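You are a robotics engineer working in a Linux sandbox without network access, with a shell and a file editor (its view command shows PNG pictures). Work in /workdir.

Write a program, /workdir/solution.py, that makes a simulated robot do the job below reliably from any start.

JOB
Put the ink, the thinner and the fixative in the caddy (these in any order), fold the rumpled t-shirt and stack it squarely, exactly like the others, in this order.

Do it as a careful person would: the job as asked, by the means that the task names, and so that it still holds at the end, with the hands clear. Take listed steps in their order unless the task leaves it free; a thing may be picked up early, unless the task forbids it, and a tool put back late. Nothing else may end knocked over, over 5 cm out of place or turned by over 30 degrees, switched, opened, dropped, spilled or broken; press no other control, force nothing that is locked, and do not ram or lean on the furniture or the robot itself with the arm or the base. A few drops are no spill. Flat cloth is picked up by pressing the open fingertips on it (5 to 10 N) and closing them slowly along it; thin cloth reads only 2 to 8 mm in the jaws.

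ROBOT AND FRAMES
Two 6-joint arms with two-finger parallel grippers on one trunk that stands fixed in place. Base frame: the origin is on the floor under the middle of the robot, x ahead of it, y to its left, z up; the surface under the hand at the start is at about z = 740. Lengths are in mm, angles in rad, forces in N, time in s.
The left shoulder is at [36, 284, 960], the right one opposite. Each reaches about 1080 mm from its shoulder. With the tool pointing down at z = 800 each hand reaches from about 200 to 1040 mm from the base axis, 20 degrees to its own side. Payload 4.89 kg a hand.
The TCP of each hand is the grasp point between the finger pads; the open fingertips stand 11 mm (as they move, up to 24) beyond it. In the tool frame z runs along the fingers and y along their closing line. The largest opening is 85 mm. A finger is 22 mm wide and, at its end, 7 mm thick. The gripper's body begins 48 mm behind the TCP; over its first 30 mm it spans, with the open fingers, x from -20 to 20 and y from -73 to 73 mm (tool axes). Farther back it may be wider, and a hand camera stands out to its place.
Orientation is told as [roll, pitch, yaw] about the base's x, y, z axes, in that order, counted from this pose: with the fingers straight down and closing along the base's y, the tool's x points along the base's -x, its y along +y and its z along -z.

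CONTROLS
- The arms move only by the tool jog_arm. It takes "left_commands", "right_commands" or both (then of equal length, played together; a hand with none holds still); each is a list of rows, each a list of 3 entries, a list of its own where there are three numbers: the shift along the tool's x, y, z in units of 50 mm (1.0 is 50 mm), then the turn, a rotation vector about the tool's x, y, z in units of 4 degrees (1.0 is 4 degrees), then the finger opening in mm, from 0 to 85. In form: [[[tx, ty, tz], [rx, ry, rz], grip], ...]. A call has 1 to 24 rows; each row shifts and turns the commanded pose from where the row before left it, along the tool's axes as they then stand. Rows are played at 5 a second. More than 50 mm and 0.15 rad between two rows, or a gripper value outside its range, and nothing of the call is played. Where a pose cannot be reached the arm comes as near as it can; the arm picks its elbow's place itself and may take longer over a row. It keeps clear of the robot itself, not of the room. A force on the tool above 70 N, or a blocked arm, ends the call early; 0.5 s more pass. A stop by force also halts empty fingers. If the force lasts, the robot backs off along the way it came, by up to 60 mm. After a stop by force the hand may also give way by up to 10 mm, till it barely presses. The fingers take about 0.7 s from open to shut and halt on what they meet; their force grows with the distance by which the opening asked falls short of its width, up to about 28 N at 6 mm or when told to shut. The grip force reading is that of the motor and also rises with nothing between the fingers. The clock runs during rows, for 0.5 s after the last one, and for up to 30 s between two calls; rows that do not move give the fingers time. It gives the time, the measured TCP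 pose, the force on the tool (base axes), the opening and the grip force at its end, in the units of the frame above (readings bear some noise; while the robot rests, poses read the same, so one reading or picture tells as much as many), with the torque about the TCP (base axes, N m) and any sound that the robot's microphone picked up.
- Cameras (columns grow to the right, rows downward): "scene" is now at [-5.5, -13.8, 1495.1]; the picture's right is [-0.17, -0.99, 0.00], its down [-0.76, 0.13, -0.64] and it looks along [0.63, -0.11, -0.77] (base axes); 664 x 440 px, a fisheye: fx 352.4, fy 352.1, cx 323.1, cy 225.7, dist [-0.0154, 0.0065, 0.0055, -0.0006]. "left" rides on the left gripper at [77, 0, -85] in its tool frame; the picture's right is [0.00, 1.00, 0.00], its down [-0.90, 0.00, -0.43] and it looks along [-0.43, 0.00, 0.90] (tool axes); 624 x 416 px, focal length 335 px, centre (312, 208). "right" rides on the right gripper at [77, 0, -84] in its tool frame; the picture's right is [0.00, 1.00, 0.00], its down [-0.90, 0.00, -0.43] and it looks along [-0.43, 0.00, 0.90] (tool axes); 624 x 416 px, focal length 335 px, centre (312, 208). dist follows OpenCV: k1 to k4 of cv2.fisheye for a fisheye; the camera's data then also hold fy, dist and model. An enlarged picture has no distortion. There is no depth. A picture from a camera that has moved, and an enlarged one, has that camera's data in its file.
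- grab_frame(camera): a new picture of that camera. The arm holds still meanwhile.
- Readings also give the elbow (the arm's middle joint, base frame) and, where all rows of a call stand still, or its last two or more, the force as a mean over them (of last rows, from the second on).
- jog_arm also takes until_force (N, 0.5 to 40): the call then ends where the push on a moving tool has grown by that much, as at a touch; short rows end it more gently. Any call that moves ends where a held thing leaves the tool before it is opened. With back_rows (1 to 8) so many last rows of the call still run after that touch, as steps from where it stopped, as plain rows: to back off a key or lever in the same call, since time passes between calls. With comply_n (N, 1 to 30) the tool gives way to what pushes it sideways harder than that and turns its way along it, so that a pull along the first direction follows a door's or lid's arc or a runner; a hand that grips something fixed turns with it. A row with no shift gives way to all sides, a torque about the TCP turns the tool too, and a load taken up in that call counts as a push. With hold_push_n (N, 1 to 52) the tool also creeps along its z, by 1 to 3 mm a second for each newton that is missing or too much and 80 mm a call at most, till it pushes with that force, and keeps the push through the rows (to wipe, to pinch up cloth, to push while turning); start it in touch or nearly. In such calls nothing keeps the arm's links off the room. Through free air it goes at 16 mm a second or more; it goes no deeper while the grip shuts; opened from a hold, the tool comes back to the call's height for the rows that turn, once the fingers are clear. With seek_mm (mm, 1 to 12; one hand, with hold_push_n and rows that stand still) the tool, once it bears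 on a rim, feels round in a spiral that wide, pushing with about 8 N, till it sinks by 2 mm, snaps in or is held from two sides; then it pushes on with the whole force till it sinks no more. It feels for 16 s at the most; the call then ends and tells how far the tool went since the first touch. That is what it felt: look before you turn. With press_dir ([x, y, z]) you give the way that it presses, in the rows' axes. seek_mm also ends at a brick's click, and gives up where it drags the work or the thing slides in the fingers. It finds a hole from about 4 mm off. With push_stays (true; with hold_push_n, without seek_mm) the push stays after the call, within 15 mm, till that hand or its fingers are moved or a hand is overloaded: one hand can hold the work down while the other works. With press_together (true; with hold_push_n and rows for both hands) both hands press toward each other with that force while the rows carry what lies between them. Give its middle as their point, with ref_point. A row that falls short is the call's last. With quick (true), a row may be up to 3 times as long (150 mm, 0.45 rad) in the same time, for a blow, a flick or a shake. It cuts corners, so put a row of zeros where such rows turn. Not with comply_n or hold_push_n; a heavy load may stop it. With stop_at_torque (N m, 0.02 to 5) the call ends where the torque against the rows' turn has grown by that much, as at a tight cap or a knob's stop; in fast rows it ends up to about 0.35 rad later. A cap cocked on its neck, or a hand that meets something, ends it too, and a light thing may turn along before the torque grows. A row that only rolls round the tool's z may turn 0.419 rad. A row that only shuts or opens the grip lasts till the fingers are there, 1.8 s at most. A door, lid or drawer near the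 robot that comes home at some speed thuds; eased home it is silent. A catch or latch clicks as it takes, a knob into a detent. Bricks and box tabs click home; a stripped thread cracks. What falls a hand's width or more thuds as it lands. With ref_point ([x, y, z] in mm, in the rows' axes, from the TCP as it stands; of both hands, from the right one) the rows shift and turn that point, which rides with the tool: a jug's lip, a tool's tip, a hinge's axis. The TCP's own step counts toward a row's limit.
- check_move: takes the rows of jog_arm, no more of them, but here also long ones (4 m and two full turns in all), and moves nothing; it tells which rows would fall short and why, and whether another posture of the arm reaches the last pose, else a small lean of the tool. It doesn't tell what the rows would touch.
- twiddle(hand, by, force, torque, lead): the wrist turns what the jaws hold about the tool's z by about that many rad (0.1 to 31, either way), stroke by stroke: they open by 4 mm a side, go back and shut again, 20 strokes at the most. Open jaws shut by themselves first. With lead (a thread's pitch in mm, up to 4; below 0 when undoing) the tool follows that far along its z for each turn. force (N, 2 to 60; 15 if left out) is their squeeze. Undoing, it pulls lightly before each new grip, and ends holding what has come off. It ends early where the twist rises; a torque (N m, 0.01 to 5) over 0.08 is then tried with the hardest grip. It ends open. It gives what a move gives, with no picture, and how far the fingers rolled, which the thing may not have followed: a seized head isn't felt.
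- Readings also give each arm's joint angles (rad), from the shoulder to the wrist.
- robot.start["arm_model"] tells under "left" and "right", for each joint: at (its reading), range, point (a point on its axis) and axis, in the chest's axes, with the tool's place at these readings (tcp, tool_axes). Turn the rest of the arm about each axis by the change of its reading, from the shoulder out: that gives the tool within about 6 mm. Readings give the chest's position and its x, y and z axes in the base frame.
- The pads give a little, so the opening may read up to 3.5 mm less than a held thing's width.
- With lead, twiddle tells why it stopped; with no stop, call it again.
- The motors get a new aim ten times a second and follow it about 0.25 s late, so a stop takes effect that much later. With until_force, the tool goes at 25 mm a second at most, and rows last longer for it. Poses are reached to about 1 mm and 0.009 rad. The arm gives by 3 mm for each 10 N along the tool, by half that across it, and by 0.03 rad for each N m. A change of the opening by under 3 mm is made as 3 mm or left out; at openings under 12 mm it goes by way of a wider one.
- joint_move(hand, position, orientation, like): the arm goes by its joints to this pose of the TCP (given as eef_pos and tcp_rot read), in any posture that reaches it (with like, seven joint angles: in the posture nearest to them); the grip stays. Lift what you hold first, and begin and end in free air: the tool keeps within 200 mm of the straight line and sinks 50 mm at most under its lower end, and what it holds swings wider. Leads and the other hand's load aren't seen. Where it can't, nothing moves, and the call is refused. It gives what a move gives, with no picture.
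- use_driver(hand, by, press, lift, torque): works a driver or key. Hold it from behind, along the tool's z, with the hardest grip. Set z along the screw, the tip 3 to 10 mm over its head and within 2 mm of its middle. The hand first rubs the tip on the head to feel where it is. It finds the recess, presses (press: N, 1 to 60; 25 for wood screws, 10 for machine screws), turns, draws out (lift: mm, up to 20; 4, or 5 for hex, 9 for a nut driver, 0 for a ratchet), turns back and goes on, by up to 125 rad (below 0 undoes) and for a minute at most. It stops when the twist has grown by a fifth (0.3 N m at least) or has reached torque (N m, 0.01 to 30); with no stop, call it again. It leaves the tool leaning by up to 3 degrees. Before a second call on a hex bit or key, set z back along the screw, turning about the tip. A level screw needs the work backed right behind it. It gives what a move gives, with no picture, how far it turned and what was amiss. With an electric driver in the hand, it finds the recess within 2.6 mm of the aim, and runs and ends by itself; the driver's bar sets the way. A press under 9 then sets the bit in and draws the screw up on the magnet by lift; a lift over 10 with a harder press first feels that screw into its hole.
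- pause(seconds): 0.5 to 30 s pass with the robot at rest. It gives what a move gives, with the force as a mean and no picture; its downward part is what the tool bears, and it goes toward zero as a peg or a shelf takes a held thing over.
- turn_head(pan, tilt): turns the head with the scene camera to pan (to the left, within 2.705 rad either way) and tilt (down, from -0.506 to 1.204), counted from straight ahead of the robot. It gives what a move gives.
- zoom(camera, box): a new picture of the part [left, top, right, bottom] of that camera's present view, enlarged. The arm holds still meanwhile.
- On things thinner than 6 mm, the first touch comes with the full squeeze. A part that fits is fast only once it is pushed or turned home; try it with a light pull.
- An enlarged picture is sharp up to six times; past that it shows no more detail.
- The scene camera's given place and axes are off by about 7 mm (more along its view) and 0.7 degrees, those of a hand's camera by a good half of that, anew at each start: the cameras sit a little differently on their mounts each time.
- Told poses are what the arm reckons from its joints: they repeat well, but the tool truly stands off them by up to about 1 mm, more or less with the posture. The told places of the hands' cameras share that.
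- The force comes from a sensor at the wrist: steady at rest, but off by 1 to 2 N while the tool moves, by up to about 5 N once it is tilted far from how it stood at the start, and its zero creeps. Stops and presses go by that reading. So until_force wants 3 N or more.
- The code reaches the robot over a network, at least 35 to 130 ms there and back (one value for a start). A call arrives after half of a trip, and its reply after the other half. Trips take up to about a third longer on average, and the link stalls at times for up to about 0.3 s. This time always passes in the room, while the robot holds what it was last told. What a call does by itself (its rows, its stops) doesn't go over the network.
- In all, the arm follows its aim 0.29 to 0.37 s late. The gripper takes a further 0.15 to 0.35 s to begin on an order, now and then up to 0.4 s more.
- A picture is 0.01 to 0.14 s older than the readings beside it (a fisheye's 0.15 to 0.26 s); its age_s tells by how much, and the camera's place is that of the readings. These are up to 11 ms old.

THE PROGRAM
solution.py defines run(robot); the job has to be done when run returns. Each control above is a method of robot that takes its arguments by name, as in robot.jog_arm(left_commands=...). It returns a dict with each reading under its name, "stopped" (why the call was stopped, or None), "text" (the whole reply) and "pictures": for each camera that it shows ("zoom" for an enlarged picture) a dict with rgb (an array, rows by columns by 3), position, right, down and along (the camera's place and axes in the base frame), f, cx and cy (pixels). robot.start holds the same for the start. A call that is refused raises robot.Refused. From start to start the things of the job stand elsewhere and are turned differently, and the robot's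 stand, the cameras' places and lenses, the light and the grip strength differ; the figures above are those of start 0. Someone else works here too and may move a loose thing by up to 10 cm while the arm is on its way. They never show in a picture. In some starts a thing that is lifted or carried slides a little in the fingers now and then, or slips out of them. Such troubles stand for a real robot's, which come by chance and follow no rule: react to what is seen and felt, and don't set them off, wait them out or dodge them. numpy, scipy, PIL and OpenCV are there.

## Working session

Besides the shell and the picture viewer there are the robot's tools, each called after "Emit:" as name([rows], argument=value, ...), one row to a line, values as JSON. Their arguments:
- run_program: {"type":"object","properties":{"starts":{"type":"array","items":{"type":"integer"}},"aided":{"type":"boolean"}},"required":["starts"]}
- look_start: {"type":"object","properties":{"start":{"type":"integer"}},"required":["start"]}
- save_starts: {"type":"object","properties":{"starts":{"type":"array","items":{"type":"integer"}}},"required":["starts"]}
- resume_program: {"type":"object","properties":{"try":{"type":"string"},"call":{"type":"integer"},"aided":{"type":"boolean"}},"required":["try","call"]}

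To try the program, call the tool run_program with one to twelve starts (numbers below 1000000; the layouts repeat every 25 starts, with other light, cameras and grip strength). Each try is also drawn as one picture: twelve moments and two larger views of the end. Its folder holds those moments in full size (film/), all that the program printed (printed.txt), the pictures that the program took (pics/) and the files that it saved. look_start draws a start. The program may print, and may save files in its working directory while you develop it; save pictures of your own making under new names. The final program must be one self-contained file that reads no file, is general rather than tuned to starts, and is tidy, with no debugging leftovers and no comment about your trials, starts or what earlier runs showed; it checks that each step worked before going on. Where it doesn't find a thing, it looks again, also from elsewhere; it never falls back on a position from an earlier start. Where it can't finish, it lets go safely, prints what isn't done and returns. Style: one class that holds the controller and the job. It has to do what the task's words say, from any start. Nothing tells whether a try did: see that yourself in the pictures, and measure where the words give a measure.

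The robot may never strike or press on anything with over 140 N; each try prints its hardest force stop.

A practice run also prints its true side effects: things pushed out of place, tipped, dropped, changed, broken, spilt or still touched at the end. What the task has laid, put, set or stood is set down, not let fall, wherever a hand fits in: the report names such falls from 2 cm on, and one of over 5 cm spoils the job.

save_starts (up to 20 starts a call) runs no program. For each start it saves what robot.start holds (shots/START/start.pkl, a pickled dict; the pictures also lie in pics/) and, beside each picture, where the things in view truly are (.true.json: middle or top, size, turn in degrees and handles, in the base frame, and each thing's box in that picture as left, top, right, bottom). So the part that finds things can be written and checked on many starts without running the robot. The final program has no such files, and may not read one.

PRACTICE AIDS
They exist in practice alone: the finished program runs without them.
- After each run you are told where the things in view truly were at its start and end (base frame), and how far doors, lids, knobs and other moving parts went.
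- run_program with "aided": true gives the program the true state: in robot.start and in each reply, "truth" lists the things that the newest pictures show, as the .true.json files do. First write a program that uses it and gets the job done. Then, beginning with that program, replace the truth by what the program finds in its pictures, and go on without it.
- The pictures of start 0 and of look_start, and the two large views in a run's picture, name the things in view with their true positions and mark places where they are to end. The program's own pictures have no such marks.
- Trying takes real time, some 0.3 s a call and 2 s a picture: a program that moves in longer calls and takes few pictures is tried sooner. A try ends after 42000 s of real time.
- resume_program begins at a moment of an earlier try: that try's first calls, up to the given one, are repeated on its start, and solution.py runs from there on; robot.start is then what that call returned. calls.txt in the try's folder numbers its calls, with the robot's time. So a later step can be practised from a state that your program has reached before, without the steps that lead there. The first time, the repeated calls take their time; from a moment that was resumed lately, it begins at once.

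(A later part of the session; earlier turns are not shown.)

```bash
cd /workdir && cat src/3_bottles.py && sed -n 1,380p src/4_shirt.py | head -c 16000
```

```text
    def find_things(self, first_pan=0):
        """Finds the pile, the table's edges and the caddy from the head; gives the pictures that show them."""
        for pan in np.roll(PANS, -first_pan):
            pictures = self.overview(float(pan))
            if self.table is None:
                pile = self.find_pile(pictures, TABLE + 35)
                if pile is None:
                    continue
                self.boxes["pile"] = pile[0], pile[1] + 8, TABLE + 45
                self.find_table(pictures)
            caddy = self.find_caddy(pictures)
            if caddy is not None:
                self.boxes.update(caddy)
                return pictures
        raise RuntimeError("the pile or the caddy is not in sight")

    def measure_pile(self):
        """Measures the pile from above."""
        for _ in range(2):
            pictures = self.survey(self.boxes["pile"][0][0], 450, NARROW)
            pile = self.find_pile(pictures, TABLE + 37)
            if pile is not None:
                self.pile = pile
                self.boxes["pile"] = pile[0], pile[1] + 8, TABLE + 45
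                self.find_table(pictures)
                return
            self.table = None
            self.find_things()
        raise RuntimeError("the pile is not in sight")

    # ---------------------------------------------------------------- the bottles

    def measure_caddy(self, hand=None):
        """Measures the caddy from above; gives the places of the bottles in it."""
        for _ in range(3):
            guess = self.boxes["caddy"][0][0]
            pictures = self.survey(guess, 420, (-90,), hand)
            caddy = self.find_caddy(pictures)
            if caddy is None:
                self.find_things()
                continue
            self.boxes.update(caddy)
            if length(self.boxes["caddy"][0][0] - guess) < 45:
                return {name: frame[0] for name, (frame, _) in self.find_bottles(pictures, stowed=True).items()}
        raise RuntimeError("the caddy is not in sight")

    def search_bottles(self):
        """Looks over the table from above, for bottles that are hidden from the head."""
        found = {}
        for along, across in itertools.product((250, 550), (220, 520)):
            for picture in self.survey(place(self.table, along, across), 450, (-250, -50)):
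                found.update(self.find_bottles([picture]))
        return found

    def stow_bottles(self):
        """Puts the bottles in the caddy one by one, until all are seen in it."""
        failures = 0
        for attempt in range(12):
            try:
                found = self.find_bottles(self.find_things(attempt // 4))
                stowed = self.measure_caddy()
                if len(stowed) == len(BOTTLE_HUES):
                    return
                if not found.keys() - stowed.keys():
                    found = self.search_bottles()
                loose = {name: frame[0] for name, (frame, _) in found.items() if name not in stowed}
                if loose:
                    caddy = self.boxes["caddy"][0][0]
                    name = sorted(loose, key=lambda name: length(loose[name] - caddy))[failures % len(loose)]
                    self.stow(name, loose.pop(name), list(loose.values()), list(stowed.values()))
            except self.setbacks as setback:
                self.recover(setback)
                failures += 1
        raise RuntimeError("a bottle stays outside")

    def free_slot(self, stowed, start):
        """A free place in the caddy, the one farthest from where the bottle comes from."""
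        slots = [place(self.boxes["caddy"][0], along) for along in (-50, 0, 50)]
        return max(slots, key=lambda slot: min([38] + [length(slot - other) for other in stowed])
                   + 0.001 * length(slot - start))

    def stow(self, name, point, loose, stowed):
        slot = self.free_slot(stowed, point)
        hand = min(SIDE, key=lambda hand: max(length(point - BASE[hand]), length(slot - BASE[hand])))
        for _ in range(3):
            found = self.find_bottles(self.survey(point, 300, (-30,), hand))
            if name not in found:
                found = self.find_bottles(self.survey(point, 320, (-75,), hand))
            if name not in found:
                raise RuntimeError(f"the {name} is not where it was seen")
            (centre, axis), half_length = found.pop(name)
            shift, point = length(centre - point), centre
            if shift < 30:
                break
        others = loose + stowed + [frame[0] for frame, _ in found.values()]
        if half_length > 21.5:
            return self.stand_up(hand, (point, axis), others)
        caddy_yaw = bearing(self.boxes["caddy"][0][1])

        def finger_room(yaw):
            fingers = point + np.outer([-50, -32, 32, 50], left_of(way(yaw)))
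            return min(30, self.off_box(self.boxes["pile"], fingers).min() + 5,
                       *(length(fingers - other).min() - 25 for other in others))

        yaw = max(caddy_yaw + np.arange(-90, 90, 15), key=lambda yaw: finger_room(yaw) - 0.02 * abs(yaw - caddy_yaw))
        plan = [self.pose(point, BOTTLE_GRIP, yaw, 60), self.pose(slot, BOTTLE_GRIP + 4, caddy_yaw, 60)]
        grip = self.fit(hand, self.best_tracks([{hand: plan}])[hand][0])
        self.grip_bottle(hand, grip)

        way_there = np.linspace(point, slot, 40)
        clear = self.off_box(self.boxes["pile"], way_there).min() > 15 and all(
            length(way_there - other).min() > 42 for other in others)
        for _ in range(3):
            if self.set_down(hand, grip, slot, 48 if clear else 92):
                return
            stowed = [other for key, other in self.measure_caddy(hand).items() if key != name]
            slot, clear = self.free_slot(stowed, point), False
        raise RuntimeError(f"the {name} doesn't go into the caddy")

    def grip_bottle(self, hand, grip):
        self.travel({hand: self.backed(grip)})
        self.move({hand: [grip - np.append(54 * self.axes(grip)[:, 2], np.zeros(4))]})
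        self.move({hand: [grip]}, until_force=6)
        if self.where(hand)[2] > grip[2] + 5:
            raise RuntimeError("the fingers met something on their way down")
        self.fingers([hand], 0)
        if not 26 < self.width(hand) < 34:
            self.fingers([hand], 60)
            raise RuntimeError("the bottle is not in the fingers")

    def set_down(self, hand, grip, slot, lift):
        """Carries the held bottle upright to a place in the caddy and stands it there; False if it is blocked."""
        turn = wrap(bearing(self.boxes["caddy"][0][1]) - grip[5], 180)
        goal = self.pose(slot, grip[2] + lift, grip[5] + turn, 0, length(grip[3:5]) * way(bearing(grip[3:5]) + turn))
        if abs(self.fit(hand, goal)[5] - goal[5]) > 15:
            turn -= 180 * np.sign(turn)
            goal[3:6] = *-goal[3:5], grip[5] + turn
        now = self.where(hand)
        if not self.move({hand: [self.altered(now, z=max(now[2], goal[2])), goal]}, step=35) or self.width(hand) < 10:
            raise RuntimeError("the bottle slipped out")
        self.move({hand: [self.altered(goal, z=grip[2] + 48)]})
        self.move({hand: [self.altered(goal, z=grip[2] + 2)]}, until_force=4)
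        if self.where(hand)[2] > grip[2] + 25 and self.width(hand) > 10:
            return False
        self.let_go([hand], 44)
        return True

    def stand_up(self, hand, frame, others):
        """Tips a lying bottle upright, the fingers leaning toward its foot, or lays it where there is room for that."""
        def tipping(middle, yaw):
            plan = [self.pose(middle - 6 * way(yaw), TABLE + 10, yaw, 56, -48 * way(yaw)),
                    self.pose(middle + 5 * way(yaw), TABLE + 31, yaw, 0, 42 * way(yaw))]
            tracks, room = self.choose([{hand: plan}])
            for pose in tracks[hand]:
                reached = self.fit(hand, pose)
                room = min(room, self.gap(self.body(hand, reached), standing), 20 - length(reached[3:5] - pose[3:5]),
                           20 - 2 * abs(wrap(reached[5] - yaw, 180)))
            return tracks[hand], room

        def merit(spot, turn):
            room = min(self.room_at(spot) + 10, length(taken - spot).min(), 70)
            return 2 * min(tipping(spot, yaw + turn)[1], 12) + room - 0.05 * length(spot - middle)

        standing = np.array([[*other, TABLE + 50, 20] for other in (*others, self.boxes["caddy"][0][0])])
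        middle, yaw = place(frame, 10), bearing(frame[1])
        (grip, goal), room = tipping(middle, yaw)
        if room < 3:
            self.find_cloth(self.overview(), TABLE)
            taken = standing[:, :2] if self.cloth_centre is None else np.vstack([standing[:, :2], self.cloth])
            spots = middle + np.concatenate([radius * way(np.arange(0, 360, 45.0)) for radius in (60, 140)])
            spot, turn = max(itertools.product(spots, range(-90, 91, 45)), key=lambda choice: merit(*choice))
            plan = [self.pose(middle, TABLE + 10, yaw, 46), self.pose(spot, TABLE + 9, yaw + turn, 0)]
            grip, goal = self.choose([{hand: plan}])[0][hand]
        self.grip_bottle(hand, self.fit(hand, grip))
        height = TABLE + (95 if length(goal[:2] - grip[:2]) > 100 else 52)
        self.move({hand: [self.altered(pose, z, 0) for pose, z in ((grip, height), (goal, height), (goal, TABLE + 50))]})
        self.move({hand: [goal]}, until_force=4)
        self.let_go([hand], 56)
    # ---------------------------------------------------------------- handling cloth

    def tracks(self, waypoints, splay, yaws=None):
        """Tracks through waypoints {hand: (x, y, z) and perhaps a lean}.

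        Two hands turn with the line between them, and lean apart by the splay.
        """
        pair = len(waypoints[0]) == 2
        angles = np.unwrap([bearing(at["left"] - at["right"]) if pair else 0 for at in waypoints], period=360)
        yaws = yaws or dict.fromkeys(SIDE, angles[0])
        return {hand: [self.pose(at[hand], at[hand][2], yaws[hand] + angle - angles[0], 0,
                                 np.append(at[hand], [0, 0])[3:5] - pair * SIDE[hand] * splay * way(angle))
                       for at, angle in zip(waypoints, angles)] for hand in waypoints[0]}

    @staticmethod
    def abreast(centre, z, angle, span):
        """A waypoint with the hands a span apart; the left one is at this bearing from the right one."""
        return {hand: np.append(centre + side * span / 2 * way(angle), z) for hand, side in SIDE.items()}

    def swing(self, start, goal, span):
        """Waypoints from one (x, y, z, bearing) of the two hands to another, the span staying the same."""
        stages = np.linspace(start, goal, int(abs(goal[3] - start[3]) / 20) + 2)[1:]
        return [self.abreast(stage[:2], stage[2], stage[3], span) for stage in stages]

    @staticmethod
    def arcs(starts, goals, end_height, roll=0.0, least_height=32):
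        """Waypoints that turn a flap over, the fingers rolling with it by some degrees."""
        def on_arc(start, goal, angle):
            share = (1 - np.cos(angle)) / 2
            height = (end_height + roll / 5) * angle / np.pi + max(0.36 * length(goal - start), least_height) * np.sin(angle)
            return np.array([*start + share * (goal - start), TABLE + height, *share * roll * unit(start - goal)])

        return [{hand: on_arc(starts[hand], goals[hand], angle) for hand in starts}
                for angle in np.linspace(0, np.pi, 7)]

    def options(self, plans, splays=(0,), yaw=None):
        yaws = None if yaw is None else dict.fromkeys(SIDE, yaw)
        return [self.tracks(plan, splay, yaws) for splay in splays for plan in plans]

    def grasp(self, options, twists=(0, -40, 40, 90), opening=36, press=False, least_width=0.6):
        """Pinches the cloth at the start of the tracks that suit the hands best; gives the tracks from there."""
        tracks = self.best_tracks(options, twists)
        empty = {hand: self.fit(hand, track[0]) for hand, track in tracks.items()}
        self.travel({hand: self.altered(self.backed(pose), opening=opening) for hand, pose in empty.items()})
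        for attempt in range(3):
            self.pinch(empty, opening, press or attempt > 0)
            empty = {hand: pose + self.pose(7 * unit(self.cloth_centre - pose[:2]), 0, 0, 0)
                     for hand, pose in empty.items() if self.width(hand) <= max(least_width - attempt, 0.6)}
            if not empty:
                return {hand: track[1:] for hand, track in tracks.items()}
        raise RuntimeError("the pinch doesn't take")

    def pinch(self, poses, opening, press):
        """Sets the open fingertips on the cloth, shuts them along it and lifts a little."""
        def over(pose, height, gap):
            slopes = np.abs(self.axes(pose)[2, :2])
            return self.altered(pose, z=pose[2] + height + slopes @ [11, opening / 2], opening=gap)

        if any(self.opening[hand] != opening for hand in poses):
            self.fingers(poses, opening)
        if not self.move({hand: [over(pose, 30, opening), over(pose, 10 if press else 0, opening)]
                          for hand, pose in poses.items()}):
            raise RuntimeError("the fingers met something on their way down")
        if press:
            self.fingers(poses, opening, rows=6, hold_push_n=7)
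            self.fingers(poses, 0, hold_push_n=7)
        else:
            self.fingers(poses, 0)
        self.move({hand: [self.altered(self.where(hand), z=self.where(hand)[2] + 12)] for hand in poses})

    def holds(self, hand):
        return self.opening[hand] == 0 and self.width(hand) > 0.6

    def carry(self, tracks, step=45.0, needs_all=True):
        """Follows the tracks with the cloth; a stop is passed over as long as the hands that are needed still hold."""
        for _ in range(4):
            hand = next(iter(tracks))
            path = np.array([self.where(hand)] + list(tracks[hand]))[:, :3]
            arrived = self.move(tracks, step)
            if needs_all and not all(map(self.holds, tracks)):
                raise RuntimeError("the cloth slipped out")
            if arrived:
                return
            here = self.where(hand)[:3]
            leg = np.argmin(length(path[:-1] - here) + length(path[1:] - here) - length(np.diff(path, axis=0)))
            tracks = {hand: track[leg:] for hand, track in tracks.items()}
        raise RuntimeError("an arm is blocked")

    def carry_on(self, waypoints):
        """Carries the cloth from where the hands are through further waypoints."""
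        def room(tracks):
            bodies = [[self.body(hand, self.fit(hand, pose)) for pose in track[1:]] for hand, track in tracks.items()]
            return min(20, *map(self.headroom, sum(bodies, [])), *(map(self.gap, *bodies) if len(bodies) == 2 else ()))

        now = {hand: self.where(hand) for hand in waypoints[0]}
        waypoints = [{hand: pose[:3] for hand, pose in now.items()}] + waypoints
        yaws = {hand: pose[5] for hand, pose in now.items()}
        tracks = max((self.tracks(waypoints, splay, yaws) for splay in (0, 12, 24, -12)), key=room)
        self.carry({hand: track[1:] for hand, track in tracks.items()})

    def let_go(self, hands, opening=32):
        """Opens the fingers and draws them back."""
        if any(self.opening[hand] != opening for hand in hands):
            self.fingers(hands, opening)
        self.move({hand: [self.backed(self.where(hand))] for hand in hands})

    def brush_off(self, direction, opening):
        """Lets go of a cloth that lies in a direction from both hands.

        As far as the arms have room, the fingers first point along the cloth, then open and brush its end flat.
        """
        for roll, stroke in itertools.product((30, 18, 0), (BRUSH, 0)):
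            steps = [self.pose(-shift * direction, 0, 0, 0, roll * direction) for shift in (0, stroke)]
            stages = [{hand: self.fit(hand, self.where(hand) + step) for hand in SIDE} for step in steps]
            stages.append({hand: self.fit(hand, self.backed(pose)) for hand, pose in stages[1].items()})
            headroom = min(self.headroom(self.body(hand, poses[hand])) for poses in stages for hand in SIDE)
            if min(*map(self.clearance, stages), 2 * headroom) > 25:
                self.carry({hand: [pose] for hand, pose in stages[0].items()})
                self.fingers(SIDE, opening)
                self.move({hand: [self.altered(pose, opening=opening)] for hand, pose in stages[1].items()}, 15)
                break
        self.let_go(SIDE, opening)

    def room_at(self, points):
        """How far points on the table are from its edges and from the things on it."""
        depth, sideways = local(self.table, points)
        return np.min([depth, TABLE_DEPTH - 30 - depth, sideways - 20,
                       self.off_box(self.boxes["pile"], points), self.off_box(self.boxes["caddy"], points) - 15], axis=0)

    def work_place(self, outline, stages, angles):
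        """The frame on the free table that takes a shape and suits the hands best for the work on it.

        The outline lists (along, half width) in rising order. A stage is the splays that it allows and the plans by
        which it can be done, with their waypoints given in the frame.
        """
        origins, axes = GRID[50:500:7, 200:800:7].reshape(-1, 2), way(np.array(angles, float))
        frames = origins[None], axes[:, None]
        stations, halves = np.transpose(outline)
        room_map, room = self.room_at(GRID), np.inf
        for along in np.union1d(stations, np.arange(stations[0], stations[-1], 50)):
            for across in np.interp(along, stations, halves) * np.linspace(-1, 1, 7):
                cells = np.int32((place(frames, along, across) - GRID[0, 0]) / CELL)
                room = np.minimum(room, room_map[tuple(np.clip(cells, 0, np.array(room_map.shape) - 1).T)].T)

        def lean(plan):
            return np.max([self.lean_needed(hand, place(frames, along, across), z) * (1 if z < HOVER else 0.5)
                           for at in plan for hand, (along, across, z) in at.items()], axis=0)

        def hands_room(frame, splays, plans):
            plans = [[{hand: np.append(place(frame, *point[:2]), point[2]) for hand, point in at.items()}
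                      for at in plan] for plan in plans]
            return self.choose(self.options(plans, splays, bearing(frame[1]) if len(plans[0][0]) == 1 else None))[1]

        leans = np.array([np.min([lean(plan) for plan in plans], axis=0) for _, plans in stages])
        cost = leans.max(0) + leans.mean(0) + np.interp(room, (-60, -10, 12, 60), (3000, 50, 7, 0))
        cost += 0.03 * np.abs(np.array(angles) - np.mean(angles))[:, None]
        cramp, tried = np.zeros_like(cost), {}
        while len(tried) < 120:
            angle, origin = np.unravel_index((cost + cramp).argmin(), cost.shape)
            if (angle, origin) in tried:
                break
            lack = 28 - min(28, *(hands_room((origins[origin], axes[angle]), *stage) for stage in stages))
            distance = length(origins - origins[origin]) + 250 * length(axes - axes[angle])[:, None]
            cramp = np.maximum(cramp, 1.5 * (lack - 0.6 * distance))
            tried[angle, origin] = cost[angle, origin] + 1.5 * lack
        angle, origin = min(tried, key=tried.get)
        return origins[origin], axes[angle]

    @staticmethod
    def level(*places):
        """A plan with the hands side by side in a frame, from places (along, half span, height)."""
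        return [{hand: (along, side * half, TABLE + height) for hand, side in SIDE.items()}
                for along, half, height in places]

    def fold_place(self):
        """Where the shirt is to lie flat, from its collar toward its hem."""
        stages = [((0, 24), [self.level((-66, 145, 540), (416, 145, 7))]),
                  ((22, 30), [self.level((424, 62, 0), (56, 62, 27))])]
        for side, (along, start, goal) in itertools.product((1, -1), ((120, 208, -10), (430, 140, 43))):
            flap = (along, side * start, TABLE), (along, side * goal, TABLE + 20)
            stages.append(((0,), [[{hand: point} for point in flap] for hand in SIDE]))
        return self.work_place([(-25, 55), *SHIRT], stages, range(-90, 31, 5))

    def sleeves_place(self):
        """Where the shirt is laid by its sleeves: the frame between the hands as they let go."""
        stages = [((0,), [self.level((-367, 235, 490), (0, 235, 7))]), ((0, 24), [self.level((-290, 145, 0))])]
        return self.work_place([(-340, 170), (-130, 170), (-80, 235), (20, 235)], stages, range(-70, 21, 10))

    @staticmethod
    def lay_profile(hang):
        """How far short of their goal and how high the hands are as they lay cloth that hangs this far."""
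        return (hang + 42, TABLE + hang + 37), (hang + 30, TABLE + hang + 7), (45, TABLE + 22), (0, TABLE + 16)

    def spread(self, points, by_hem, fold_place):
        """Lifts the shirt by two points, pulls it taut and lays it down, dragging it flat.

        Held by the hem it is laid in the fold place, else where there is most room.
        Gives the frame of the lay (between the hands, the way they went) and where the hands let go.
        """
        centre, span = (points["left"] + points["right"]) / 2, length(points["left"] - points["right"])
        angle = 90 + wrap(bearing(points["left"] - points["right"]) - 90)
        lays = {True: ((place(fold_place, 416), fold_place[1]), 440), False: (self.sleeves_place(), 325)}
        frame, hang = lays[by_hem]
        top, turned = TABLE + (540 if by_hem else 490), np.clip(angle, 55, 120)
        spots = centre + np.concatenate([radius * way(np.arange(0, 360, 15.0)) for radius in (90, 190)])
        cost = 0.2 * length(spots - place(frame, -hang))
        cost += np.maximum(130 - np.minimum(self.room_at(spots), self.room_at((centre + spots) / 2)), 0)
        for hand, side in SIDE.items():
            cost += self.lean_needed(hand, spots + side * span / 2 * way(turned), top)
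            cost += np.maximum(local(self.table, spots + side * 270 * way(turned))[0] - TABLE_DEPTH + 130, 0)
        stage = [*spots[cost.argmin()], top, turned]

        def lifting(share):
            low = [*centre + share * (stage[:2] - centre), TABLE + 110, angle + share * (turned - angle)]
            return ([self.abreast(centre, TABLE, angle, span), self.abreast(np.array(low[:2]), *low[2:], span)]
                    + self.swing(low, stage, span))

        def laying(frame, hang, span):
            turned = bearing(frame[1]) + 90
            profile = self.lay_profile(hang)
            return (self.swing(stage, [*place(frame, -profile[0][0]), stage[2], turned], span)
                    + [self.abreast(place(frame, -short), z, turned, span) for short, z in profile])

        lay, twists = laying(frame, hang, 290 if by_hem else 410), (0, -40, 40)
        options = self.options([lifting(0) + lay], (0, 12, 24))
        if self.choose(options, twists)[1] < 8:
            options = self.options([lifting(share) + lay for share in (0, 0.5, 0.9)], (0, 12, 24, -14))
        self.carry({hand: track[:-len(lay)] for hand, track in self.grasp(options, twists).items()})
        span = self.pull_taut(stage)
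        frame, hang = lays[by_hem and span < 345]
        self.carry_on([self.abreast(np.array(stage[:2]), stage[2], stage[3], span)] + laying(frame, hang, span))
        ends = [self.where(hand)[:2] for hand in SIDE]
        self.brush_off(-frame[1], 50)
        return frame, ends

    def pull_taut(self, stage):
        """Draws the hands apart till the cloth pulls; gives the span at which it is just slack."""
        goal = self.abreast(np.array(stage[:2]), stage[2], stage[3], 540)
        self.move({hand: [np.append(goal[hand], self.where(hand)[3:])] for hand in SIDE}, until_force=3)
        if not all(map(self.holds, SIDE)):
            raise RuntimeError("the cloth slipped out")
        return length(self.where("left")[:2] - self.where("right")[:2]) - 22

    def trail(self, hand):
        """Lays the shirt, which hangs from one hand, out on the free table, with an end toward each hand."""
        other = next(iter(SIDE.keys() - {hand}))
        path = [(-400, 0, TABLE + 540), (-30, 0, TABLE + 40), (0, 0, TABLE + 7)]
        ends = [[dict(zip(SIDE, pair))] for pair in itertools.permutations([(0, 0, TABLE), (-420, 0, TABLE)])]
        stages = [((0,), [[{hand: point} for point in path]]), ((0,), ends)]
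        frame = self.work_place([(-470, 110), (-260, 150), (30, 70)], stages, SIDE[hand] * np.arange(45, 136, 15))
        self.move({other: [self.altered(self.where(other), z=max(self.where(other)[2], HOVER), opening=36)]})
        now = self.where(hand)
        self.travel({hand: self.altered(now, z=max(now[2], HOVER))})
        self.carry_on([{hand: np.append(now[:2], TABLE + 540)}]
                      + [{hand: np.append(place(frame, along), z)} for along, _, z in path])
        self.let_go([hand])

    def move_clear(self, point, z, yaw):
        """Takes the shirt at one point, with the hand that suits it, and trails it out."""
        plans = [[{hand: np.append(point, z)}] for hand in SIDE]
        self.trail(*self.grasp(self.options(plans, yaw=yaw), press=z > TABLE))

    def start_afresh(self):
        """Moves the shirt clear by the corner that is easiest to take; if it isn't on the table, it is on the pil
```

```bash
cd /workdir && sed -n 225,500p src/4_shirt.py
```

```text
        options = self.options([lifting(0) + lay], (0, 12, 24))
        if self.choose(options, twists)[1] < 8:
            options = self.options([lifting(share) + lay for share in (0, 0.5, 0.9)], (0, 12, 24, -14))
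        self.carry({hand: track[:-len(lay)] for hand, track in self.grasp(options, twists).items()})
        span = self.pull_taut(stage)
        frame, hang = lays[by_hem and span < 345]
        self.carry_on([self.abreast(np.array(stage[:2]), stage[2], stage[3], span)] + laying(frame, hang, span))
        ends = [self.where(hand)[:2] for hand in SIDE]
        self.brush_off(-frame[1], 50)
        return frame, ends

    def pull_taut(self, stage):
        """Draws the hands apart till the cloth pulls; gives the span at which it is just slack."""
        goal = self.abreast(np.array(stage[:2]), stage[2], stage[3], 540)
        self.move({hand: [np.append(goal[hand], self.where(hand)[3:])] for hand in SIDE}, until_force=3)
        if not all(map(self.holds, SIDE)):
            raise RuntimeError("the cloth slipped out")
        return length(self.where("left")[:2] - self.where("right")[:2]) - 22

    def trail(self, hand):
        """Lays the shirt, which hangs from one hand, out on the free table, with an end toward each hand."""
        other = next(iter(SIDE.keys() - {hand}))
        path = [(-400, 0, TABLE + 540), (-30, 0, TABLE + 40), (0, 0, TABLE + 7)]
        ends = [[dict(zip(SIDE, pair))] for pair in itertools.permutations([(0, 0, TABLE), (-420, 0, TABLE)])]
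        stages = [((0,), [[{hand: point} for point in path]]), ((0,), ends)]
        frame = self.work_place([(-470, 110), (-260, 150), (30, 70)], stages, SIDE[hand] * np.arange(45, 136, 15))
        self.move({other: [self.altered(self.where(other), z=max(self.where(other)[2], HOVER), opening=36)]})
        now = self.where(hand)
        self.travel({hand: self.altered(now, z=max(now[2], HOVER))})
        self.carry_on([{hand: np.append(now[:2], TABLE + 540)}]
                      + [{hand: np.append(place(frame, along), z)} for along, _, z in path])
        self.let_go([hand])

    def move_clear(self, point, z, yaw):
        """Takes the shirt at one point, with the hand that suits it, and trails it out."""
        plans = [[{hand: np.append(point, z)}] for hand in SIDE]
        self.trail(*self.grasp(self.options(plans, yaw=yaw), press=z > TABLE))

    def start_afresh(self):
        """Moves the shirt clear by the corner that is easiest to take; if it isn't on the table, it is on the pile."""
        if self.cloth_centre is None:
            return self.take_off_pile()
        corners = self.corners()
        lean = np.min([self.lean_needed(hand, corners, TABLE) for hand in SIDE], axis=0)
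        ease = np.minimum(self.room_at(corners), 120) - 3 * lean + 0.2 * length(corners - self.cloth_centre)
        outward = unit(corners[ease.argmax()] - self.cloth_centre)
        point = self.grip_point(-length(self.cloth - corners[ease.argmax()]), left_of(outward))
        self.move_clear(point, TABLE, bearing(outward))

    def fetch(self, point, needy):
        """Draws a corner of the shirt toward the hand that is to take it; gives its new place."""
        hand = min(SIDE, key=lambda hand: length(point - BASE[hand]))
        goals = point + 170 * way(np.arange(0, 360, 10.0))
        room = np.minimum(self.room_at(goals), self.room_at((goals + point) / 2))
        cost = length(goals - BASE[needy]) + 4 * np.maximum(70 - room, 0) + self.lean_needed(hand, goals, TABLE)
        goal = goals[cost.argmin()]
        options = self.options([self.arcs({hand: point}, {hand: goal}, 8)], yaw=bearing(point - self.cloth_centre))
        self.carry(self.grasp(options), 35)
        self.let_go([hand])
        return goal

    # ---------------------------------------------------------------- spreading the shirt

    def look_at_shirt(self, guess=None, offsets=WIDE, height=6):
        """Takes the shirt's outline from above, starting where it is thought to be."""
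        for attempt in range(5):
            if guess is None:
                self.find_cloth(self.overview(PANS[attempt % 3]), TABLE)
                if self.cloth_centre is None:
                    continue
                guess = 0.96 * self.cloth_centre
                offsets = NARROW if np.ptp(self.cloth, axis=0).max() < 340 and not attempt else WIDE
            if self.find_cloth(self.survey(guess, 450, offsets), TABLE + height):
                return
            guess, offsets = self.cloth_centre, WIDE
        raise RuntimeError("the t-shirt is not in sight")

    def grip_point(self, scores, closing):
        """The point of the cloth with the best score at which both fingertips come down on cloth."""
        crowded = np.maximum(55 - self.off_box(self.boxes["bottles"], self.cloth), 0)
        points = self.cloth[np.argsort(1.5 * crowded - scores)[:2500]]
        good = np.all([self.on_cloth(place((points, closing), along, across))
                       for along in (-14, 14) for across in (-7, 7)], axis=0)
        good &= np.min([self.off_box(box, points) for box in self.boxes.values()], axis=0) > 18
        if not good.any():
            raise RuntimeError("no place for a pinch")
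        return points[good][:6].mean(0)

    def grip_points(self, corners):
        """Places for a pinch at two corners of the outline, the fingers closing across the line between them."""
        closing = left_of(unit(corners[0] - corners[1]))
        return [self.grip_point(-length(self.cloth - corner), closing) for corner in corners]

    def corners(self):
        hull = cv2.convexHull(np.float32(self.outline))
        return np.float64(cv2.approxPolyDP(hull, 4, True)[:, 0])

    def find_hem(self, last_lay):
        """The corners of a straight edge that is as wide as the body and has square ends, the left one first."""
        best, best_fault = None, 1.0
        for first, second in itertools.permutations(self.corners(), 2):
            half = length(first - second) / 2
            frame = (first + second) / 2, -left_of(unit(first - second))
            along, across = local(frame, self.cloth)
            if not 128 < half < 172 or along.max() > 32:
                continue
            inside = place(frame, np.arange(-130, -14, 10)[:, None, None], np.linspace(-1, 1, 25)[:, None] * (half - 15))
            spill = ((along > -100) & (np.abs(across) > half + 25)).sum() * CELL ** 2
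            fault = (1 - self.on_cloth(inside).mean()) / 0.15 + spill / 2500 + along.max() / 100 + abs(half - 155) / 100
            if last_lay:
                fault += 0.3 * (1 - frame[1] @ last_lay[0][1] * (1 if last_lay[2] else -1))
            if fault < best_fault:
                best, best_fault = [first, second], fault
        return best

    def edges(self, frame, along):
        """Where the cloth's right and left edges are at a station of the frame."""
        stations, across = local(frame, self.cloth)
        band = across[np.abs(stations - along) < 6]
        if not band.size:
            raise RuntimeError("the t-shirt isn't lying as it should")
        return np.array([band.min(), band.max()])

    def centred(self, frame, near, far):
        """The frame through the cloth's middle at two stations, one counted from each end, beginning at its start."""
        for _ in range(2):
            along = local(frame, self.cloth)[0]
            first, last = (place(frame, station, self.edges(frame, station).mean())
                           for station in (along.min() + near, along.max() - far))
            frame = first, unit(last - first)
        return place(frame, local(frame, self.cloth)[0].min()), frame[1]

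    def flat_frame(self, hem):
        """The shirt's frame, from the collar toward the hem, if it lies flat all the way; else None."""
        frame = self.centred(((hem[0] + hem[1]) / 2, -left_of(unit(hem[0] - hem[1]))), 28, 45)
        along, across = local(frame, self.cloth)
        body = [place(frame, a, b) for a in range(35, 400, 12) for b in np.linspace(-1, 1, 21) * min(a + 40, 135)]
        flat = 415 < along.max() < 480 and np.abs(across).max() < 270 and self.on_cloth(np.array(body)).mean() > 0.97
        return frame if flat else None

    def flatten(self):
        """Lifts and lays the shirt until it lies flat on its face in the fold place; gives its frame."""
        guess = last_lay = None
        failures = 0
        fold_place = self.fold_place()
        for _ in range(24):
            self.check_time()
            try:
                if failures > 1:
                    guess, last_lay, failures = None, None, 0
                    self.start_afresh()
                self.look_at_shirt(guess)
                hem = self.find_hem(last_lay)
                frame = hem and self.flat_frame(hem)
                if last_lay and last_lay[2] and frame and not self.face_up and frame[1] @ fold_place[1] > 0.93 and (
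                        length(place(frame, 220) - place(fold_place, 220)) < 80):
                    return frame
                pairs, by_hem = self.next_grips(hem, frame, last_lay)
                guess, last_lay = self.lay_again(pairs[failures], by_hem, fold_place)
                failures = 0
            except self.setbacks as setback:
                failures += 1
                if self.recover(setback):
                    guess, last_lay, failures = None, None, 0
        raise RuntimeError("the t-shirt doesn't come flat")

    def next_grips(self, hem, flat_frame, last_lay):
        """Two pairs of corners for the left and the right hand, the better one first, and whether they are the hem's.

        A shirt that would take crossed hands to end on its face is turned by one of its sides. A hem that was
        just held without bringing it flat is doubled, and is shaken out from the other end.
        """
        if not hem:
            pair = self.far_corners(last_lay)
        elif not flat_frame and last_lay and last_lay[2] and length(np.mean(hem, axis=0) - last_lay[0][0]) < 80:
            pair = self.trailing_corners(last_lay[0])
        else:
            pair = hem[::-1] if self.face_up else hem
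            if self.awkwardness(pair) < self.awkwardness(pair[::-1]) + 100:
                return [pair, pair[::-1]], True
            if flat_frame:
                return sorted(zip(self.trailing_corners(flat_frame), hem), key=self.awkwardness), False
            return [pair[::-1], pair], True
        return sorted((pair, pair[::-1]), key=self.awkwardness), False

    def lay_again(self, corners, by_hem, fold_place):
        """Spreads the shirt by two corners, or first draws one into reach; gives where it then lies, and the lay.

        A lay is its frame, where the hands let go, and whether they held the hem.
        """
        points = dict(zip(SIDE, self.grip_points(corners)))
        needy = max(SIDE, key=lambda hand: length(points[hand] - BASE[hand]))
        if length(points[needy] - BASE[needy]) > (1060 if by_hem else 1010):
            return (self.cloth_centre + self.fetch(points[needy], needy)) / 2, None
        frame, ends = self.spread(points, by_hem, fold_place)
        by_hem = by_hem and length(ends[0] - ends[1]) <= 345
        return place(frame, -210 if by_hem else -150), (frame, ends, by_hem)

    def awkwardness(self, points):
        """How badly a pair of points suits the left and the right hand."""
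        leans = [self.lean_needed(hand, point, TABLE) for hand, point in zip(SIDE, points)]
        return sum(leans) + 0.3 * (points[1][1] - points[0][1])

    def far_corners(self, last_lay):
        """Two corners to lift by: the one that hung lowest and the held one farther from it, or the two farthest apart."""
        corners = self.corners()
        if last_lay is not None:
            frame, ends, _ = last_lay
            lowest = corners[local(frame, corners)[0].argmin()]
            held = corners[length(corners - max(ends, key=lambda end: length(end - lowest))).argmin()]
            if length(held - lowest) > 200:
                return [held, lowest]
        return list(max(itertools.combinations(corners, 2), key=lambda pair: length(pair[0] - pair[1])))

    def trailing_corners(self, frame):
        """The outermost corners toward the back of a frame, the left one first."""
        corners = self.corners()
        along, across = local(frame, corners)
        return [corners[(side * across - 0.5 * along).argmax()] for side in SIDE.values()]

    # ---------------------------------------------------------------- folding and stacking

    def collar_lane(self, frame):
        """How far the collar's middle, between its two tips, lies to the left of a frame that starts at the collar."""
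        along, across = local(frame, self.cloth)
        lanes = np.arange(-90, 91, 2.0)
        rim = np.array([along[np.abs(across - lane) < 2].min(initial=along.min() + 45) for lane in lanes])
        tips = np.minimum(rim[:-10] + rim[10:] - 2 * rim[5:-5], 12)
        return lanes[29:-29][ndimage.gaussian_filter1d(tips[:-48] + tips[48:], 1.5).argmax()]

    def demand(self, errors, limit, complaint):
        """Raises if an error passes the limit, which widens as time runs short."""
        if np.abs(errors).max() > limit * np.interp(self.state["clock"] / TIME_LIMIT, (0.4, 0.8), (1, 1.6)):
            raise RuntimeError(complaint)

    def flap(self, frame, side, crease, part):
        """Where to pinch a part of one side, and where to lay it for the side to fold along a crease."""
        station, closeness, slack, full_reach = part
        along, across = local(frame, self.cloth)
        start = self.grip_point(side * across - closeness * np.abs(along - station), left_of(frame[1]))
        along, across = local(frame, start)
        reach = side * across + np.clip((full_reach - side * across) / 2, 0, 18)
        return start, place(frame, along, side * min(2 * crease + slack - reach, 60))

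    def turning(self, frame, flaps, teams, least_height=32):
        """The options for turning flaps over at once, each team of hands taking them in its order.

        A hand that must lean to reach its flap leans along the shirt if that will do, so as to pinch squarely.
        """
        def leant(hand, track):
            leans = (self.pose((0, 0), 0, 0, 0, lean * frame[1]) for lean in range(0, 36, 5))
            return np.array(track) + next((lean for lean in leans if self.slope(hand, track[0] + lean) < LEVEL), 0)

        starts, goals = zip(*flaps)
        plans = [self.arcs(dict(zip(team, starts)), dict(zip(team, goals)), 16, roll, least_height)
                 for roll in ROLLS for team in teams]
        return [{hand: leant(hand, track) for hand, track in tracks.items()}
                for tracks in self.options(plans, yaw=bearing(frame[1]))]

    def turn_over(self, frame, tracks):
        self.carry(tracks, 30, needs_all=False)
        self.let_go(tracks, 50)
        self.look_at_shirt(place(frame, 220), height=10)

    def turn_singly(self, frame, start, goal, least_height=32):
        self.turn_over(frame, self.grasp(self.turning(frame, [(start, goal)], [[hand] for hand in SIDE], least_height)))

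    def fold_side(self, frame, side, crease, other_half):
        """Folds one side in, at once if both hands reach it, else seam first; gives the shirt's frame after that.

        The crease is to be this far from the middle, and at the hem the other edge is other_half from it.
        """
        def found_again(frame):
            collar = place(frame, local(frame, self.cloth)[0].min(), self.collar_lane(frame))
            return collar, unit(place(frame, 400, self.edges(frame, 400)[int(side < 0)] + side * other_half) - collar)
```

```bash
cd /workdir && sed -n 500,740p src/4_shirt.py; cat /tmp/pr.py; cat tools/vt.py
```

```text
        frame = found_again(frame)
        sleeve, seam, corner = (self.flap(frame, side, crease, part) for part in (SLEEVE, SEAM, CORNER))
        together = [tracks for tracks in self.turning(frame, [sleeve, corner], list(itertools.permutations(SIDE)))
                    if all(self.slope(hand, track[0]) < LEVEL for hand, track in tracks.items())]
        if together and self.choose(together, (0, -20, 20))[1] > 6:
            self.turn_over(frame, self.grasp(together, (0, -20, 20)))
        else:
            self.turn_singly(frame, *seam, least_height=42)
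            start, goal = self.flap(frame, side, crease, SLEEVE)
            (station, _), lanes = local(frame, np.array([sleeve[1], goal]))
            self.turn_singly(frame, start, place(frame, station, side * min(side * lanes)))
        for mends_left in (3, 2, 1, 0):
            frame = found_again(frame)
            along, across = local(frame, self.cloth)
            shoulder, hem = ((side * across)[part].max() for part in (along < 260, along > 330))
            waist = side * self.edges(frame, 300)[int(side > 0)]
            if max(shoulder, hem) <= crease + 36 and hem <= waist + 24:
                return frame
            if mends_left and shoulder > crease + 36:
                self.turn_singly(frame, *self.flap(frame, side, crease, SLEEVE))
            elif mends_left:
                start = self.flap(frame, side, crease, STRAY_CORNER)[0]
                self.turn_singly(frame, start, place(frame, along.max() - 16, side * 40), least_height=50)
        raise RuntimeError("a side doesn't stay folded")

    def fold_sides(self, frame):
        """Folds the flat shirt to a strip; gives the strip's frame."""
        first = -1 if length(place(frame, 220, -150)) < length(place(frame, 220, 150)) else 1
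        frame = self.fold_side(frame, first, FOLDED_HALF_WIDTH, np.ptp(self.edges(frame, 400)) / 2)
        self.demand(np.ptp(self.edges(frame, 400)) - SHIRT[-1, 1] - FOLDED_HALF_WIDTH, 30, "the first side is rolled up")
        excess = first * self.edges(frame, 120)[int(first > 0)] - FOLDED_HALF_WIDTH
        frame = self.fold_side(frame, -first, FOLDED_HALF_WIDTH - np.clip(0.4 * excess, -6, 6), FOLDED_HALF_WIDTH)
        return self.strip_frame(frame)

    def strip_frame(self, frame):
        """The frame of the strip as it was last seen, if it is straight and as wide as the pile."""
        frame = self.centred(frame, 90, 50)
        widths = np.array([np.ptp(self.edges(frame, station)) for station in (90, 150, 220)])
        self.demand(widths - 2 * FOLDED_HALF_WIDTH - 9, 24, "the strip is not as wide as the pile")
        self.demand(local(frame, self.cloth)[1], FOLDED_HALF_WIDTH + 34, "the sides aren't folded straight")
        lane = self.collar_lane(frame)
        self.demand(lane, 22, "the collar is off the middle")
        return place(frame, 0, lane / 2), frame[1]

    def end_corners(self, frame, inset, margin):
        """Places for the two hands just inside the corners of a strip's far end, as (along, across)."""
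        along, across = local(frame, self.cloth)
        lanes = self.edges(frame, along.max() - 40)[::-1] + [-margin, margin]
        return np.array([[along[np.abs(across - lane) < 5].max() - inset, lane] for lane in lanes])

    def hem_options(self, frame, corners):
        """The options for turning a strip's hem over to its collar by these corners."""
        stations, lanes = corners.T
        half_span = min(np.ptp(lanes) / 2, FOLDED_HALF_WIDTH - 20)
        starts, goals = {}, {}
        for (hand, side), station, lane in zip(SIDE.items(), stations, lanes):
            skid = 0.2 * min(self.lean_needed(hand, place(frame, station, lane), TABLE), 35)
            starts[hand] = place(frame, station - skid, lane)
            goals[hand] = place(frame, HEM_GOAL - (station - stations.mean()) / 2, lanes.mean() + side * half_span)
        plans = [self.arcs(starts, goals, 29, roll) for roll in ROLLS]
        options = self.options(plans, (22, 30))
        return options if self.choose(options)[1] >= 8 else self.options(plans, (14,))

    def easing_shift(self, frame):
        """The shift of a strip's collar, the rest trailing after it, that brings its hem into easy reach."""
        def hardship(shift):
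            axis = unit(place(frame, 280) - place(frame, COLLAR_GRIP) - shift)
            moved = place(frame, COLLAR_GRIP) + shift - COLLAR_GRIP * axis, axis
            tracks, room = self.choose(self.hem_options(moved, corners))
            lean = max(length(self.fit(hand, track[0])[3:5]) for hand, track in tracks.items())
            overhang = -self.room_at(place(moved, *np.array(local(frame, self.outline))[..., None])).min()
            effort = 3 * shift.any() + 0.03 * length(shift) + 0.03 * abs(shift @ left_of(frame[1]))
            return max(lean - 29, 0) + max(20 - room, 0) + 0.5 * max(overhang + 14, 0) + effort

        corners, shifts = self.end_corners(frame, HEM_INSET, 20), [np.zeros(2)]
        if hardship(shifts[0]) > 4:
            shifts += [-distance * way(bearing(frame[1]) + turn)
                       for distance in (45, 80, 115) for turn in (0, -18, 18, -36, 36)]
        return min(shifts, key=hardship)

    def draw_closer(self, frame, shift):
        """Drags a strip under fingertips pressed on its collar; gives its new frame."""
        grip = place(frame, COLLAR_GRIP)
        plans = [[{hand: np.append(point, TABLE)} for point in (grip, grip + shift)] for hand in SIDE]
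        (hand, (start, _)), = self.best_tracks(self.options(plans, yaw=bearing(frame[1]))).items()
        self.travel({hand: self.altered(self.backed(self.fit(hand, start)), opening=36)})
        self.move({hand: [self.altered(start, z, 36) for z in (TABLE + 30, TABLE + 1)]})
        self.fingers([hand], 36, rows=4, hold_push_n=6)
        self.move({hand: [self.where(hand) + self.pose(shift, 0, 0, 0)]}, 15, hold_push_n=6)
        self.look_at_shirt(place(frame, 220) + shift, height=10)
        return self.strip_frame(frame)

    def fold_hem(self, frame):
        """Folds the hem up to the collar; gives the packet's frame."""
        for _ in range(2):
            shift = self.easing_shift(frame)
            if not shift.any():
                break
            frame = self.draw_closer(frame, shift)
        tracks = self.grasp(self.hem_options(frame, self.end_corners(frame, HEM_INSET, 20)), (0,), press=True)
        self.carry(tracks, 30, needs_all=False)
        self.let_go(SIDE, 50)
        self.look_at_shirt(place(frame, 115), NARROW, height=16)
        along = local(frame, self.cloth)[0]
        axis = unit(place(frame, along.max() - 35, self.edges(frame, along.max() - 35).mean()) - frame[0])
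        frame = frame[0] + along.min() * axis, axis
        self.demand(np.ptp(along) - FOLDED_LENGTH - 5, 23, "the packet is not as long as the pile")
        self.demand(local(frame, self.cloth)[1], FOLDED_HALF_WIDTH + 31, "the hem isn't folded straight")
        return frame

    def stack(self, frame):
        """Lifts the packet by its fold and lays it, face up, on the pile."""
        stations, lanes = self.end_corners(frame, FOLD_INSET, 24).T
        end, aside, span = stations.mean() + FOLD_INSET, lanes.mean(), np.ptp(lanes)
        self.measure_pile()
        before = self.overview()[0]
        pile, top, hang = self.pile[0], TABLE + 40, end - 25
        centre = place(frame, stations.mean(), aside)
        angle, pile_angle = bearing(frame[1]) + 90, bearing(pile[1]) + 90
        last = 20 + FOLD_INSET - end / 2
        raised = [*centre - 0.8 * hang * frame[1], top + hang + 20, angle]
        waypoints = [self.abreast(centre - back * frame[1], TABLE + height, angle, span)
                     for back, height in ((0, 0), (15, 50))]
        waypoints += self.swing([*centre, TABLE, angle], raised, span)
        waypoints += self.swing(raised, [*place(pile, last + hang + 40, aside), top + hang + 50, pile_angle], span)
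        lowering = [self.abreast(place(pile, last + short, aside), top + height, pile_angle, span)
                    for short, height in ((hang + 30, hang), (25, 45), (0, 28))]
        tracks = self.grasp(self.options([waypoints + lowering], (18, 26)), (0,), 50, press=True, least_width=3.5)
        self.carry({hand: track[:-3] for hand, track in tracks.items()})
        self.lay_squarely({hand: track[-4:] for hand, track in tracks.items()}, (place(pile, last, aside), pile[1]), before)
        self.brush_off(pile[1], 44)

    def lay_squarely(self, tracks, end, before):
        """Lowers the hanging packet onto the pile, then draws it on or lays it anew till its collar is over the one below.

        The tracks lead from where it hangs to the frame at their end; the picture shows the pile without it.
        """
        goal, steps = end, (1, 2, 3)
        for _ in range(3):
            turn = wrap(bearing(goal[1]) - bearing(end[1]))
            self.carry({hand: [self.pose(place(goal, *local(end, pose[:2])), pose[2], pose[5] + turn, 0, pose[3:5])
                               for pose in (track[step] for step in steps)] for hand, track in tracks.items()}, 30)
            beyond, beside = np.clip(self.landing(before), -35, 35)
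            if abs(beside) > 13:
                goal, steps = shifted(goal, -beyond, -0.3 * beside, -0.5 * np.degrees(beside / 175)), (2, 1, 0, 1, 2, 3)
            elif abs(beyond) > 9:
                goal, steps = shifted(goal, -beyond, 0, 0), (3,) if beyond > 0 else (2, 1, 0, 1, 2, 3)
            else:
                return

    def landing(self, before):
        """The held packet's offset on the pile; if the hands hide its print, they lean apart for a second look."""
        offset = self.collar_offset(before, self.picture("scene"))
        if offset is None:
            now = {hand: self.where(hand) for hand in SIDE}
            lean = self.pose((0, 0), 0, 0, 0, 22 * left_of(self.pile[0][1]))
            self.carry({hand: [now[hand] - side * lean] for hand, side in SIDE.items()})
            offset = self.collar_offset(before, self.picture("scene"))
            self.carry({hand: [now[hand]] for hand in SIDE})
        return offset or (0, 0)

    def stack_fault(self):
        """How far the stack's edges, its size, its turn or its print's middle are off those of the pile before."""
        frame, half, _ = self.pile
        now = self.find_pile(self.survey(frame[0], 450, NARROW), TABLE + 58)
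        if now is None:
            return np.inf
        (centre, axis), growth, motif = now[0], now[1] - half, now[2]
        overhang = np.abs(local(frame, centre)) + growth
        return max(*overhang, *2 * growth - 4, 150 * length(axis - frame[1]), abs(local(frame, motif)[1]))

    def take_off_pile(self):
        frame = self.pile[0]
        self.cloth_centre = frame[0]
        self.move_clear(place(frame, 50), TABLE + 52, bearing(frame[1]))

    def fold_and_stack(self):
        self.measure_pile()
        on_pile = False
        for _ in range(4):
            try:
                if on_pile:
                    self.check_time(needed=350)
                    on_pile = False
                    self.take_off_pile()
                self.stack(self.fold_hem(self.fold_sides(self.flatten())))
                on_pile = True
                if self.stack_fault() < STACK_TOLERANCE:
                    return
            except self.setbacks as setback:
                self.recover(setback)
        raise RuntimeError("it doesn't come out square")

    # ---------------------------------------------------------------- the whole job

    def check_time(self, needed=0):
        if self.state["clock"] + needed > TIME_LIMIT:
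            raise TimeoutError("out of time")

    def recover(self, setback):
        """Gets the hands free after a setback, setting down what they hold; tells whether they had lifted it."""
        print(f"Setback at {self.state['clock']:.0f} s: {setback}.")
        shut = [hand for hand in SIDE if self.opening[hand] == 0]
        holding = [hand for hand in shut if self.holds(hand)]
        bottle = [hand for hand in holding if self.width(hand) > 20]
        high = [hand for hand in holding if self.where(hand)[2] > TABLE + 70
                or self.off_box(self.boxes["pile"], self.where(hand)[:2]) < 0]
        moved = any(self.where(hand)[2] > TABLE + 40 for hand in shut)
        try:
            if bottle:
                self.move({bottle[0]: [self.altered(self.where(bottle[0]), z=BOTTLE_GRIP)]}, until_force=4)
            elif high:
                self.trail(high[0])
        except self.setbacks as second:
            print(f"It can't be set down properly: {second}.")
        shut = [hand for hand in shut if self.opening[hand] == 0]
        if shut:
            self.let_go(shut, 44)
        return moved

    def run(self):
        bottles = self.stow_bottles, "the bottles are not all in the caddy"
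        for step, undone in (bottles, (self.fold_and_stack, "the t-shirt is not neatly folded and stacked"), bottles):
            try:
                step()
            except (TimeoutError, *self.setbacks) as reason:
                print(f"Not done: {undone} ({reason}).")
        try:
            self.travel(REST)
        except self.setbacks as reason:
            print(f"The arms are not back at rest ({reason}).")


def run(robot):
    Job(robot).run()
exec(open('/workdir/tools/vt.py').read())
ims=[]
for st,fs in ((427,['003_scene']),(427,['006_scene']),(402,['086_left','088_left']),(402,['081_scene']),(377,['003_scene'])):
    j=Job(R(load(st%25))); P=[getpic(j,f'/workdir/runs/024_start{st}/pics/{f}.png') for f in fs]; view,seen=j.top_view(P,777)
    sky,sea=(seen&j.coloured(view,h,.3) for h in (SKY_HUES,SEA_HUES)); both=np.minimum(*(cv2.blur(np.float32(p),(55,55)) for p in (sky,sea)))*110**2
    near=length(GRID-[515,27])<80; hue,pur,val=cv2.split(cv2.cvtColor(cv2.GaussianBlur(view,(0,0),.7),cv2.COLOR_RGB2HSV))
    print(st,fs,both.max(),(sky&near).sum()*4,(sea&near).sum()*4,j.find_pile(P,777) is not None)
    for lo in (.15,.3): print('    ',np.histogram(hue[near&(pur>lo)],np.arange(0,361,20))[0]*4)
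    ims+=[crop(u8(view),380,650,-110,160,2.5),crop(u8(np.dstack([sky,0*sky,sea])*255.),380,650,-110,160,2.5)]
sheet('a',ims[::2]+ims[1::2],5)
"""offline harness: builds Job from src and feeds it stored pictures"""
import sys,glob,json,time,numpy as np,cv2
sys.path.insert(0,'/workdir/tools'); from cam import load,loadpic
np.set_printoptions(suppress=True,precision=1,linewidth=200)
exec(''.join(open(f).read() for f in sorted(glob.glob('/workdir/src/[0-9]*.py'))))
class R:
    class Refused(Exception): pass
    def __init__(s,start): s.start=start; s.next=None
    def grab_frame(s,camera): return {'pictures':{camera:s.next or s.start['pictures'][camera]}}
def truth(i):
    T=json.load(open(f'/workdir/shots/{i}/pics/000_scene.true.json'))['things']; d={}
    for o in sorted([o for o in T if 'centre' in o],key=lambda o:o['centre'][2]): d[o['name']]=o
    return d
def px(p): return (int((p[1]-GRID[0,0,1])/CELL),int((p[0]-GRID[0,0,0])/CELL))
def poly(im,P,c,closed=True): cv2.polylines(im,[np.int32([px(p) for p in P])],closed,c,1)
def boxpts(b): return [place(b[0],a*b[1][0],c*b[1][1]) for a,c in((1,1),(1,-1),(-1,-1),(-1,1))]
def crop(im,x0,x1,y0,y1,s=1,tag=''):
    a,b=px((x0,y0)),px((x1,y1)); im=cv2.copyMakeBorder(im,200,200,200,200,0); im=np.ascontiguousarray(im[a[1]+200:b[1]+200,a[0]+200:b[0]+200][::-1,::-1])
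    im=cv2.resize(im,None,fx=s,fy=s,interpolation=cv2.INTER_AREA if s<1 else cv2.INTER_LINEAR); cv2.putText(im,str(tag),(3,12),0,.45,(255,255,0)); return im
def sheet(name,ims,cols):
    h=max(i.shape[0] for i in ims); w=max(i.shape[1] for i in ims); ims=[cv2.copyMakeBorder(i,0,h-i.shape[0],0,w-i.shape[1],0) for i in ims]
    while len(ims)%cols: ims.append(np.zeros_like(ims[0]))
    cv2.imwrite(f'/workdir/view/{name}.png',np.vstack([np.hstack(ims[i:i+cols]) for i in range(0,len(ims),cols)])[:,:,::-1])
u8=lambda v:np.ascontiguousarray(np.uint8(np.clip(v,0,255)))
import re
def runpics(run,pat):
    """(call no, file) of the pictures whose log line matches"""
    L=[l for l in open(f'/workdir/runs/{run}/log.txt') if ' PIC ' in l]; F=[f for f in sorted(glob.glob(f'/workdir/runs/{run}/pics/*.png')) if '/000_' not in f]
    return [(int(l.split()[0]),f) for l,f in zip(L,F) if re.search(pat,l)]
def getpic(j,f,op=60):
    cam=f.split('_')[-1][:-4]; j.robot.next=loadpic(f); j.opening[cam]=op; j.where=lambda h:REST[h]
    return j.picture(cam)
def setup(run):
    st=int(run.split('start')[1]); j=Job(R(load(st%25))); p=[getpic(j,runpics(run,'overview')[0][1])]; pile=j.find_pile(p,TABLE+35)
    j.boxes['pile']=pile[0],pile[1]+8,TABLE+45; j.find_table(p); j.boxes.update(j.find_caddy(p)); j.table0=j.table
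    L=looks(run,'pile')
    if L:
        P=[getpic(j,f) for f in L[0][1]]; j.pile=pile=j.find_pile(P,777); j.boxes['pile']=pile[0],pile[1]+8,TABLE+45; j.find_table(P)
    C=runpics(run,'measure_caddy')[-2:]; c=C and j.find_caddy([getpic(j,f) for n,f in C])
    if c: j.boxes.update(c)
    return j,truth(st%25)
def looks(run,what='cloth'):
    """[(call no, files)] of the hand-camera picture groups that find_cloth (or find_pile) got"""
    F=[f for f in sorted(glob.glob(f'/workdir/runs/{run}/pics/*.png')) if '/000_' not in f]; k=0; cur=[]; out=[]; n=0
    for l in open(f'/workdir/runs/{run}/log.txt'):
        if ' PIC ' in l:
            if 'survey' in l: cur.append(F[k]); n=int(l.split()[0])
            else: cur=[]
            k+=1
        elif l.startswith('   '):
            if l.startswith('   '+what+' ') and cur: out.append((n,cur))
            cur=[]
    return out
```

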